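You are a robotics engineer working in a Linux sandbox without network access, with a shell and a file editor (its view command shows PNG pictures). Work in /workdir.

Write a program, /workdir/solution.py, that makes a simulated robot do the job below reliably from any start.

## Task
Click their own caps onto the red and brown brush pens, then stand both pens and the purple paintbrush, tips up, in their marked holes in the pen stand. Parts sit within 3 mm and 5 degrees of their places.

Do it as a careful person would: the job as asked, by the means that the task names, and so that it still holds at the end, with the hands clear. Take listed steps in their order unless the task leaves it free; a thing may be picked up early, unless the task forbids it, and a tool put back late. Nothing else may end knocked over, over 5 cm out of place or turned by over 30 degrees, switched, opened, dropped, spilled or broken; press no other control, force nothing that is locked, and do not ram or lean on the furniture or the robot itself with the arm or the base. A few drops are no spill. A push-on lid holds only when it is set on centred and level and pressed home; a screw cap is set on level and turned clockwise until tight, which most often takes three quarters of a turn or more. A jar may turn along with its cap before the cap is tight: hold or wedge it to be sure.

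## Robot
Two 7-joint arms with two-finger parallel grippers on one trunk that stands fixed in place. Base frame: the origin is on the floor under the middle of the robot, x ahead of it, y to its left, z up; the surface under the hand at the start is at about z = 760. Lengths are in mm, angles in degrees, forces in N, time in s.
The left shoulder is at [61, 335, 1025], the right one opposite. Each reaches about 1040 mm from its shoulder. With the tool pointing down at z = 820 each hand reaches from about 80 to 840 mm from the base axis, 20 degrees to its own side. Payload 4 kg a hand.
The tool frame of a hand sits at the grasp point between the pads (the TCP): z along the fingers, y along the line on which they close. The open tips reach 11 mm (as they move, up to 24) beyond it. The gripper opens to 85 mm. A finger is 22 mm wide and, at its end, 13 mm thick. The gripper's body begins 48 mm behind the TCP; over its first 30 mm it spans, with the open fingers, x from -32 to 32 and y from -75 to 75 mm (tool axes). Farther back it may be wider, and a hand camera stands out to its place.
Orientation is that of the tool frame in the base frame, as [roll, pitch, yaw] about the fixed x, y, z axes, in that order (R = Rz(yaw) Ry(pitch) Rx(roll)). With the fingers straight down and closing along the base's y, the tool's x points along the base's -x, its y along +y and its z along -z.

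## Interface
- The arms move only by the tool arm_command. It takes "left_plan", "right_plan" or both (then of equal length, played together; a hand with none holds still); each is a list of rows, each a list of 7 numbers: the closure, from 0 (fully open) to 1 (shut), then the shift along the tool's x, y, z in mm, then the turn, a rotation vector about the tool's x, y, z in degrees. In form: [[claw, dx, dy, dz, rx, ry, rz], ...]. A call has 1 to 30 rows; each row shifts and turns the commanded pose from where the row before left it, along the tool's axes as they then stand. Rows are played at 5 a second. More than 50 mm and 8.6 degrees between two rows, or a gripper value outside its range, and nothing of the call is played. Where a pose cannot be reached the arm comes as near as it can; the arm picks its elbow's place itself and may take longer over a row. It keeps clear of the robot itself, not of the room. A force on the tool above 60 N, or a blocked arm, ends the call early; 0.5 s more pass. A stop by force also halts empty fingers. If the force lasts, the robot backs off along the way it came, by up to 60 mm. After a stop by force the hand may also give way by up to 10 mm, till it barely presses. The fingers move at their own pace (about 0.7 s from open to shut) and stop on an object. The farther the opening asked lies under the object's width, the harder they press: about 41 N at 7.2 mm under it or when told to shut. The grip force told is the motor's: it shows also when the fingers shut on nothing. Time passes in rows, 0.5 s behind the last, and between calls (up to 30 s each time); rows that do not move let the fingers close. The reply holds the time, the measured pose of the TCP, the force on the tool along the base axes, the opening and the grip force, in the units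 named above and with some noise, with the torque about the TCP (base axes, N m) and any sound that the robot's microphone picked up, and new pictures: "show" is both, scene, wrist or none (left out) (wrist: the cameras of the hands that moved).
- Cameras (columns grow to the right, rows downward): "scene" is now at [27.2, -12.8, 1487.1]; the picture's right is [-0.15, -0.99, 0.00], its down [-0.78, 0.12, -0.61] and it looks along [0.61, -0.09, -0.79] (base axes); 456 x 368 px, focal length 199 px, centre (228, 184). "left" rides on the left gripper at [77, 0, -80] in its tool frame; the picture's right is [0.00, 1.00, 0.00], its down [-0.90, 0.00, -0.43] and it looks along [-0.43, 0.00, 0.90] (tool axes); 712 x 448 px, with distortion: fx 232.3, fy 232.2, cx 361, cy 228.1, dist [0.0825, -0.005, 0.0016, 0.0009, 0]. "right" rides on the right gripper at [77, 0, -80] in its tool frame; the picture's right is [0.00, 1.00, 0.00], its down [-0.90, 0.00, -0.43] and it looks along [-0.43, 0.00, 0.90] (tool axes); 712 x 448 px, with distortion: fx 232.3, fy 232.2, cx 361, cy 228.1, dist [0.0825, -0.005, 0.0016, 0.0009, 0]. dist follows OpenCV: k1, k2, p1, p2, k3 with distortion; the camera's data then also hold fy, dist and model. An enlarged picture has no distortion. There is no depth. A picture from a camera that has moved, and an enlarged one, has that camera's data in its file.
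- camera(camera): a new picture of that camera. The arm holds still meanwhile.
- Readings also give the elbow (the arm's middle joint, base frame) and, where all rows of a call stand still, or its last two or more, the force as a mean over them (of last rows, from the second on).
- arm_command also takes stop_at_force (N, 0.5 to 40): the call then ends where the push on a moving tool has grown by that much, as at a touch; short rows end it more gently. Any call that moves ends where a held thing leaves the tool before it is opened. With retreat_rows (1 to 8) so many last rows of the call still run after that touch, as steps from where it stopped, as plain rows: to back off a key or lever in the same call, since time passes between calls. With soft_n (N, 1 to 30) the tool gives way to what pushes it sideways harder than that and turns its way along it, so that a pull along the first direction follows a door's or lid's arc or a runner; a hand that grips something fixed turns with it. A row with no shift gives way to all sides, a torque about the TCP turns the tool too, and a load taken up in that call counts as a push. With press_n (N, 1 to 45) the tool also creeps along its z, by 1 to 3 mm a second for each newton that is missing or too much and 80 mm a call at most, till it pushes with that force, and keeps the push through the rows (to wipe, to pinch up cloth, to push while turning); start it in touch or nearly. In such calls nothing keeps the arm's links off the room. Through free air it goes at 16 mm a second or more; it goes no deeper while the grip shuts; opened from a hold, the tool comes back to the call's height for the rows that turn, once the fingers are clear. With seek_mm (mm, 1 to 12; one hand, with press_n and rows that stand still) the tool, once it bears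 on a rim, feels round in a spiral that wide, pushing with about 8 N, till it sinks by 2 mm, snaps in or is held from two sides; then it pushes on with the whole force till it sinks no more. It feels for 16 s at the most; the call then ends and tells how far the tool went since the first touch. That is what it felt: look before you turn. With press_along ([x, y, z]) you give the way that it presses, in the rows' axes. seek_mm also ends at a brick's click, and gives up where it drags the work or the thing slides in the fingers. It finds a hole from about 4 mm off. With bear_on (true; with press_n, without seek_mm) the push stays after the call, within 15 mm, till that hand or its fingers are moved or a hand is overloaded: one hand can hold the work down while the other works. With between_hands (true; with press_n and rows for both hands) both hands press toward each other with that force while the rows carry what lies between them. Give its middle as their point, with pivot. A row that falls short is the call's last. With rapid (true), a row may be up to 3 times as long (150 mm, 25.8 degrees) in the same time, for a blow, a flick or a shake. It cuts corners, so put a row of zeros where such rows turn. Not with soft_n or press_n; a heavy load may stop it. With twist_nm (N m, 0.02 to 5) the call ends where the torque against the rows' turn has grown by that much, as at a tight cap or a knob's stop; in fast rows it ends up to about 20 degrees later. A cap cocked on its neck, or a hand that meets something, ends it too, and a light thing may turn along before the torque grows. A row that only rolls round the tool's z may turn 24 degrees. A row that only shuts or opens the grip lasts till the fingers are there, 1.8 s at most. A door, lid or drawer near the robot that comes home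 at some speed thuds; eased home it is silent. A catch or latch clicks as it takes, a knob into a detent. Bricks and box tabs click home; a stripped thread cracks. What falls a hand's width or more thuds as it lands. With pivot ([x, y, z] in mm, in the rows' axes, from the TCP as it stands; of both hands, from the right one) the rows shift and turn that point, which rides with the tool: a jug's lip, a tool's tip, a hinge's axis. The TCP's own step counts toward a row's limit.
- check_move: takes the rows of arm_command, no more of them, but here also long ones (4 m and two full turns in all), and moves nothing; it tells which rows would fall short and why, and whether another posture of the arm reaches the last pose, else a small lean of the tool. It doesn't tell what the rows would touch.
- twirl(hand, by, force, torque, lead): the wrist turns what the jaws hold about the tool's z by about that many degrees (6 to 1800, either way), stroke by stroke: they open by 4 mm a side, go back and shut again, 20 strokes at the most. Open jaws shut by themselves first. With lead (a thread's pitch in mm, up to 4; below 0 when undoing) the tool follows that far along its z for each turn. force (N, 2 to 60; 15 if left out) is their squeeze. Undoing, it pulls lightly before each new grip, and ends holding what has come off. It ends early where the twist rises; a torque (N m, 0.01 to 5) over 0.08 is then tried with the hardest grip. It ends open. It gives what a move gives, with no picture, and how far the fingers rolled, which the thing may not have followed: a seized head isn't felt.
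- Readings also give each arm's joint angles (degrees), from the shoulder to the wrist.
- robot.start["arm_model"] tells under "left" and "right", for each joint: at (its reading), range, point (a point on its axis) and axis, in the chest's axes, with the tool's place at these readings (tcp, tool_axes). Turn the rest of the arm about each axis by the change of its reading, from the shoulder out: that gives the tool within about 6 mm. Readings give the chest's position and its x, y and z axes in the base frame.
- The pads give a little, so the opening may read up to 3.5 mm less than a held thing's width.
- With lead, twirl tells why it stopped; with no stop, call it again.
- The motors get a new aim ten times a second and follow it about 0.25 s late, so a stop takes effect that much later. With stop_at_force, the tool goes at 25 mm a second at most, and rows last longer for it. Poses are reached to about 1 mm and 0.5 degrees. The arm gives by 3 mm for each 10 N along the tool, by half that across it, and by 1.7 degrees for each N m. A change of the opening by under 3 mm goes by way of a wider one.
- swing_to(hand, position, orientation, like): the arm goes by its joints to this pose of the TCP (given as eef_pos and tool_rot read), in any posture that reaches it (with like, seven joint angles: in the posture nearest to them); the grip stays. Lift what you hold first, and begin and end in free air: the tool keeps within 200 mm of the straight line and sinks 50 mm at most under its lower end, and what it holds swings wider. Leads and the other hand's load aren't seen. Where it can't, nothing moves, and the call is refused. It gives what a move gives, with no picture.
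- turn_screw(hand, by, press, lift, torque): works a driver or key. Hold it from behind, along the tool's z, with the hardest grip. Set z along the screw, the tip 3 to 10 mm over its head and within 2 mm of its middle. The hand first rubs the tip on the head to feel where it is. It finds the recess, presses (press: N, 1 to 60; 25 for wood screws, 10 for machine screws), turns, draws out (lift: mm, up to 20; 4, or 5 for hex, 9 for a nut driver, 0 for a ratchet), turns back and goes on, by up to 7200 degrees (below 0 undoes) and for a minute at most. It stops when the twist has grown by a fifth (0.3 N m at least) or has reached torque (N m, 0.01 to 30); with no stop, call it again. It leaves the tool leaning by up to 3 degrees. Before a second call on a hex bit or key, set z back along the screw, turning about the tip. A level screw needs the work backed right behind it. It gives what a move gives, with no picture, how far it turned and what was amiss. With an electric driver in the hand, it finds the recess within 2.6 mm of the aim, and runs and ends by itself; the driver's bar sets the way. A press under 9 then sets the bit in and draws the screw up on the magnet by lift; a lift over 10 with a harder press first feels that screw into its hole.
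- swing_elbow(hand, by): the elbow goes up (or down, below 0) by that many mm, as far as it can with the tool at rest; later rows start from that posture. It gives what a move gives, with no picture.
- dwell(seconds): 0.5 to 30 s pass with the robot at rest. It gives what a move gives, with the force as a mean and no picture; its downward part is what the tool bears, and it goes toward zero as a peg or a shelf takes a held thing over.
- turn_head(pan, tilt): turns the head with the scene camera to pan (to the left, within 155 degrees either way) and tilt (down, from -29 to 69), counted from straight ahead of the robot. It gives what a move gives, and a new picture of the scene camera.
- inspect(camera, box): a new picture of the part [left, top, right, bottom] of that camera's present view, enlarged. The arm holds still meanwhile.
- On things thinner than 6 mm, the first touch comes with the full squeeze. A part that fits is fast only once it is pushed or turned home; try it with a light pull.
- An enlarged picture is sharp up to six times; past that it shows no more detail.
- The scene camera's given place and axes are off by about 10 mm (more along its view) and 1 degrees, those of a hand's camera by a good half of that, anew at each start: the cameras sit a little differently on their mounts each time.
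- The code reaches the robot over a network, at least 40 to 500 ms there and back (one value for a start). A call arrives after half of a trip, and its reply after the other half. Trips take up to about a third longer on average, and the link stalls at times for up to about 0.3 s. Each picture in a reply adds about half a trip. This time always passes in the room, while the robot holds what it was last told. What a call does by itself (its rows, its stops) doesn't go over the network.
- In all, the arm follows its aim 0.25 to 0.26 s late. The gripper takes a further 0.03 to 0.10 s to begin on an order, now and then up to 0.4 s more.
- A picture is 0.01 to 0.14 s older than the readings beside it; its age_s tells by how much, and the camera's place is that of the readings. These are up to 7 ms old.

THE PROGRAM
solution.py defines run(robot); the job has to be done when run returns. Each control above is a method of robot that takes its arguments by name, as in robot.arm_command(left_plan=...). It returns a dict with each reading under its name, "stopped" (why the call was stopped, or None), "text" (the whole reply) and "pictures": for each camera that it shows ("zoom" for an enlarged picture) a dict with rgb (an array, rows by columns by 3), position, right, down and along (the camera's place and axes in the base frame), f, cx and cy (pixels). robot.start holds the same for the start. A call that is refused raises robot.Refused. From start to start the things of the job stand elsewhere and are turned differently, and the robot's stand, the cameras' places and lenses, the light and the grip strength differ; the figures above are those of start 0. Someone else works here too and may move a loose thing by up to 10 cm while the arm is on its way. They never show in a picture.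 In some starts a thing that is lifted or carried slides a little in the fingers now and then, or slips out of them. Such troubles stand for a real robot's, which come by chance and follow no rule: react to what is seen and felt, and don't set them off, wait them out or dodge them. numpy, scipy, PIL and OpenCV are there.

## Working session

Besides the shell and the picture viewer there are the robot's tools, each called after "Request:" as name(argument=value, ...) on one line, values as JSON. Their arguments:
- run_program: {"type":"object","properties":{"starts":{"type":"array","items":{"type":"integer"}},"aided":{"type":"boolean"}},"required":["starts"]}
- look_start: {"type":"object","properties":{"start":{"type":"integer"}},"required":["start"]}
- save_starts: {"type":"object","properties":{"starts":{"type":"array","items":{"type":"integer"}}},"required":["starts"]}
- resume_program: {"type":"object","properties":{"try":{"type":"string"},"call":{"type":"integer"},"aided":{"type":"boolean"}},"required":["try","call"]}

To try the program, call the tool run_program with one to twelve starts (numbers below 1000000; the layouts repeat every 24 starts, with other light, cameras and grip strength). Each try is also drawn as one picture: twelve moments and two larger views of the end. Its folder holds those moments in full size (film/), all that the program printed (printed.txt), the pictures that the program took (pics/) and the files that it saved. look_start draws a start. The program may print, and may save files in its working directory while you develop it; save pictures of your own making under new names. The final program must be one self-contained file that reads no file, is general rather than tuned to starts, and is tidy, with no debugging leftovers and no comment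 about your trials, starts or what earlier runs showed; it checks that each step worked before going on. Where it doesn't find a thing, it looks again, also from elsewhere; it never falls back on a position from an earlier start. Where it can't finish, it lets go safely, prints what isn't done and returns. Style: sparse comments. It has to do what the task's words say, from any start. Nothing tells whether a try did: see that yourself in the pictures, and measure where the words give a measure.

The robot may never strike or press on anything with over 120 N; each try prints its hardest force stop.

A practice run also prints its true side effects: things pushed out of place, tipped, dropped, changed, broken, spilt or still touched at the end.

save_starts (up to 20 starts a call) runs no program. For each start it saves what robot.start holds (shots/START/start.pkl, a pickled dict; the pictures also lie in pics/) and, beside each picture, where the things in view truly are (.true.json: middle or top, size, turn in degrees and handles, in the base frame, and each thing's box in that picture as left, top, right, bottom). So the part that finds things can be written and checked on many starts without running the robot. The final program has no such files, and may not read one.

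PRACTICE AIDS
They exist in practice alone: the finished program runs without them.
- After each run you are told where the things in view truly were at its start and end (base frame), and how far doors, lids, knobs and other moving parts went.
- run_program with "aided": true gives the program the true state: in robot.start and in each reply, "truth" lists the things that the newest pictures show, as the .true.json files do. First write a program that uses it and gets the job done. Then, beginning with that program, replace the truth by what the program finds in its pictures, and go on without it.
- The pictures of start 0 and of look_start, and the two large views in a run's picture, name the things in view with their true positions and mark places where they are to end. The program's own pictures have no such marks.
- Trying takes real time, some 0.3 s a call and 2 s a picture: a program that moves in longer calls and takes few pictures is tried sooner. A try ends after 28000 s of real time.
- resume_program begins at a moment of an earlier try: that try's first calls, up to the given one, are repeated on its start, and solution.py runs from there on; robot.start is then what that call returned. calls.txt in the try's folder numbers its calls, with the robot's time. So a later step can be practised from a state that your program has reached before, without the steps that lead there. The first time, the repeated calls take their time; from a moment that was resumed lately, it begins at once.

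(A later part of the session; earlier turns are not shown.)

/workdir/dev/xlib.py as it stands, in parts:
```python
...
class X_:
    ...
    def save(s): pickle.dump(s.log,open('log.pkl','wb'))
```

View /tmp/setback_120021.png

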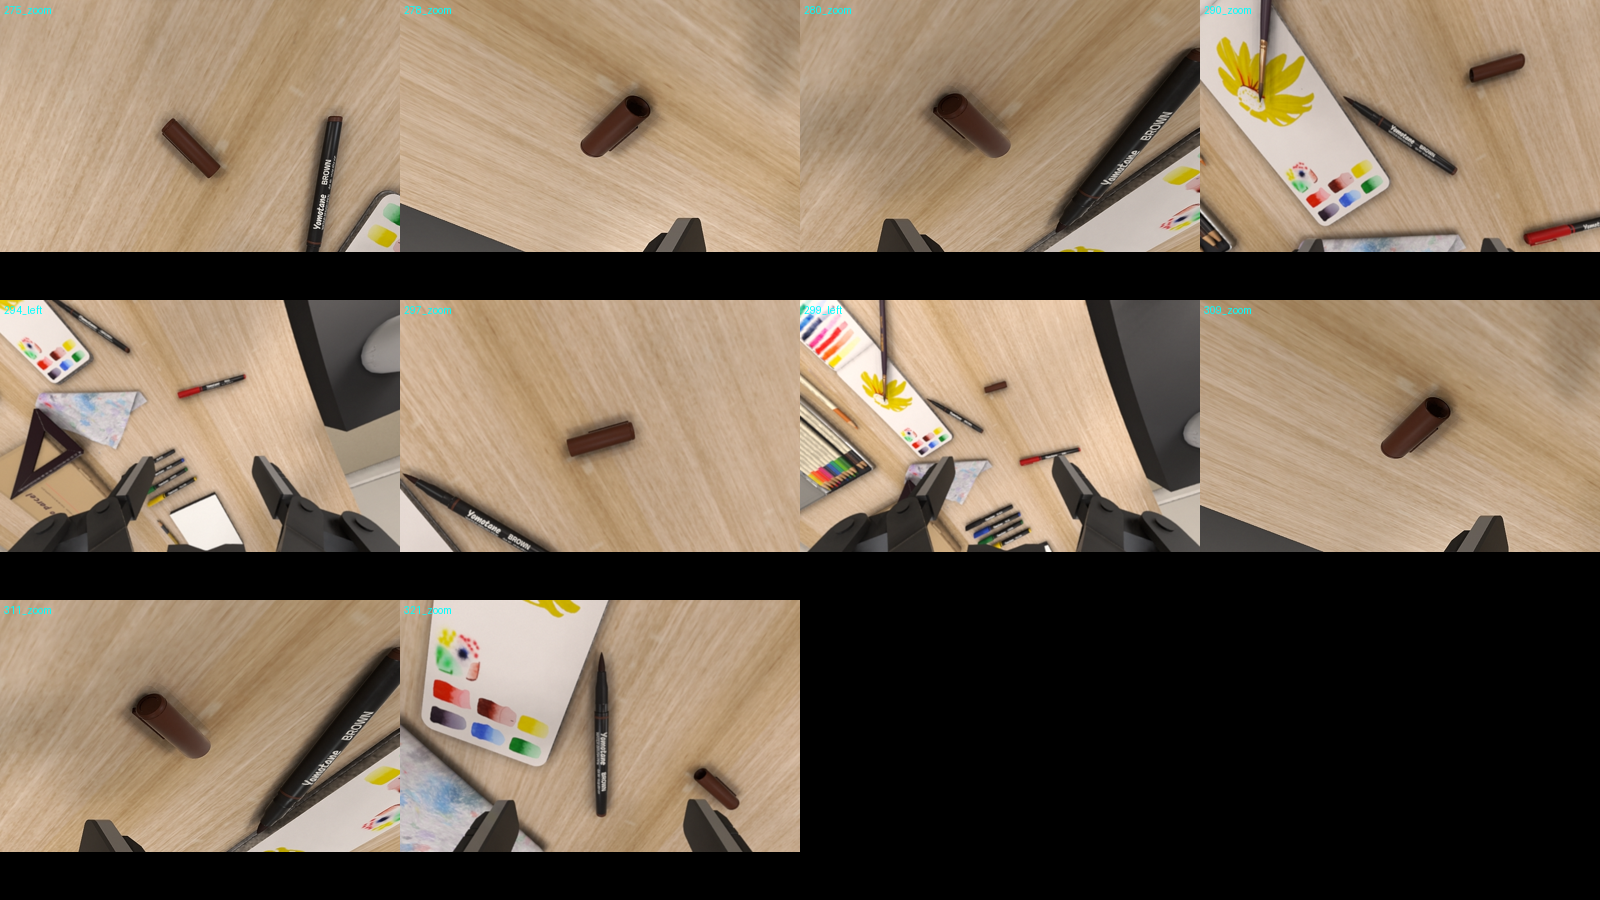

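```bash
cd /workdir && python3 -c "
from PIL import Image, ImageDraw
import glob
runs=sorted(glob.glob('runs/022_start*'),key=lambda r:int(r.split('start')[1]))
W,H=420,300
s=Image.new('RGB',(W*4,H*3))
for i,r in enumerate(runs):
    im=Image.open(r+'/film.png').convert('RGB').crop((640,600,1280,1000)).resize((W,int(W*400/640)))
    ImageDraw.Draw(im).text((4,4),r.split('_')[1],fill=(0,255,255))
    s.paste(im,(i%4*W,i//4*H))
s.save('/tmp/ends_022.png')
"; grep -H "Setback" runs/021_*/printed.txt runs/022_*/printed.txt; for r in runs/021_* runs/022_*; do cmp -s $r/solution.py solution.py || echo "differs: $r"; done; echo checked
```

```text
runs/021_start120009/printed.txt:Setback: pen and cap can't be made out in the fingers
runs/022_start120021/printed.txt:Setback: the brown cap isn't where it was
checked
```

View /tmp/ends_022.png

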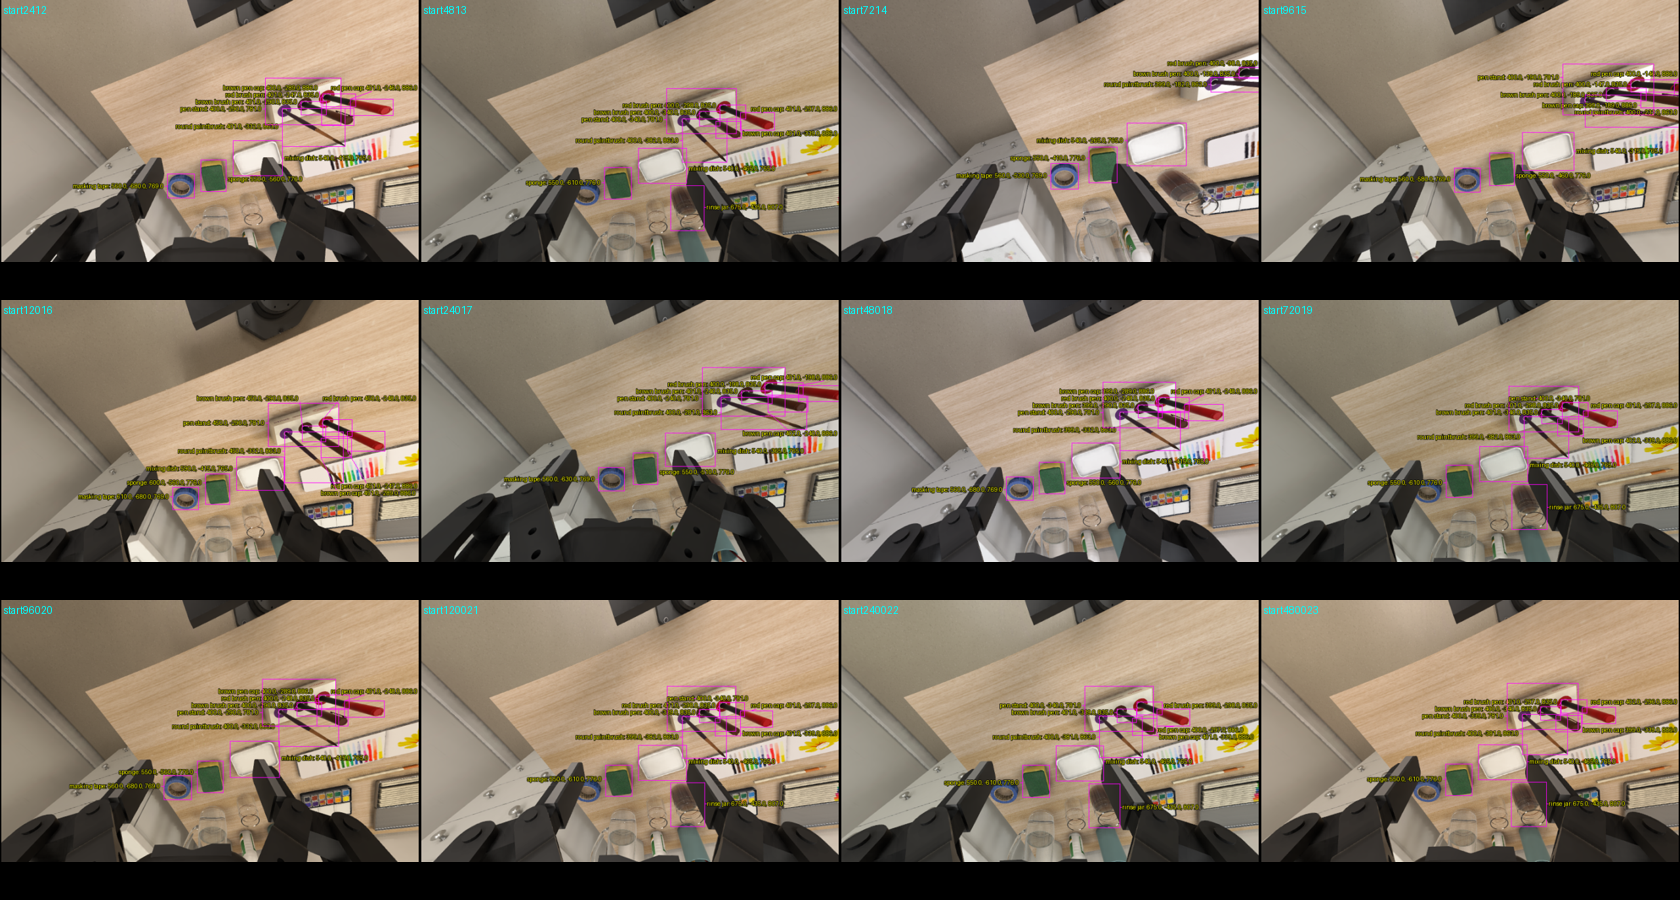

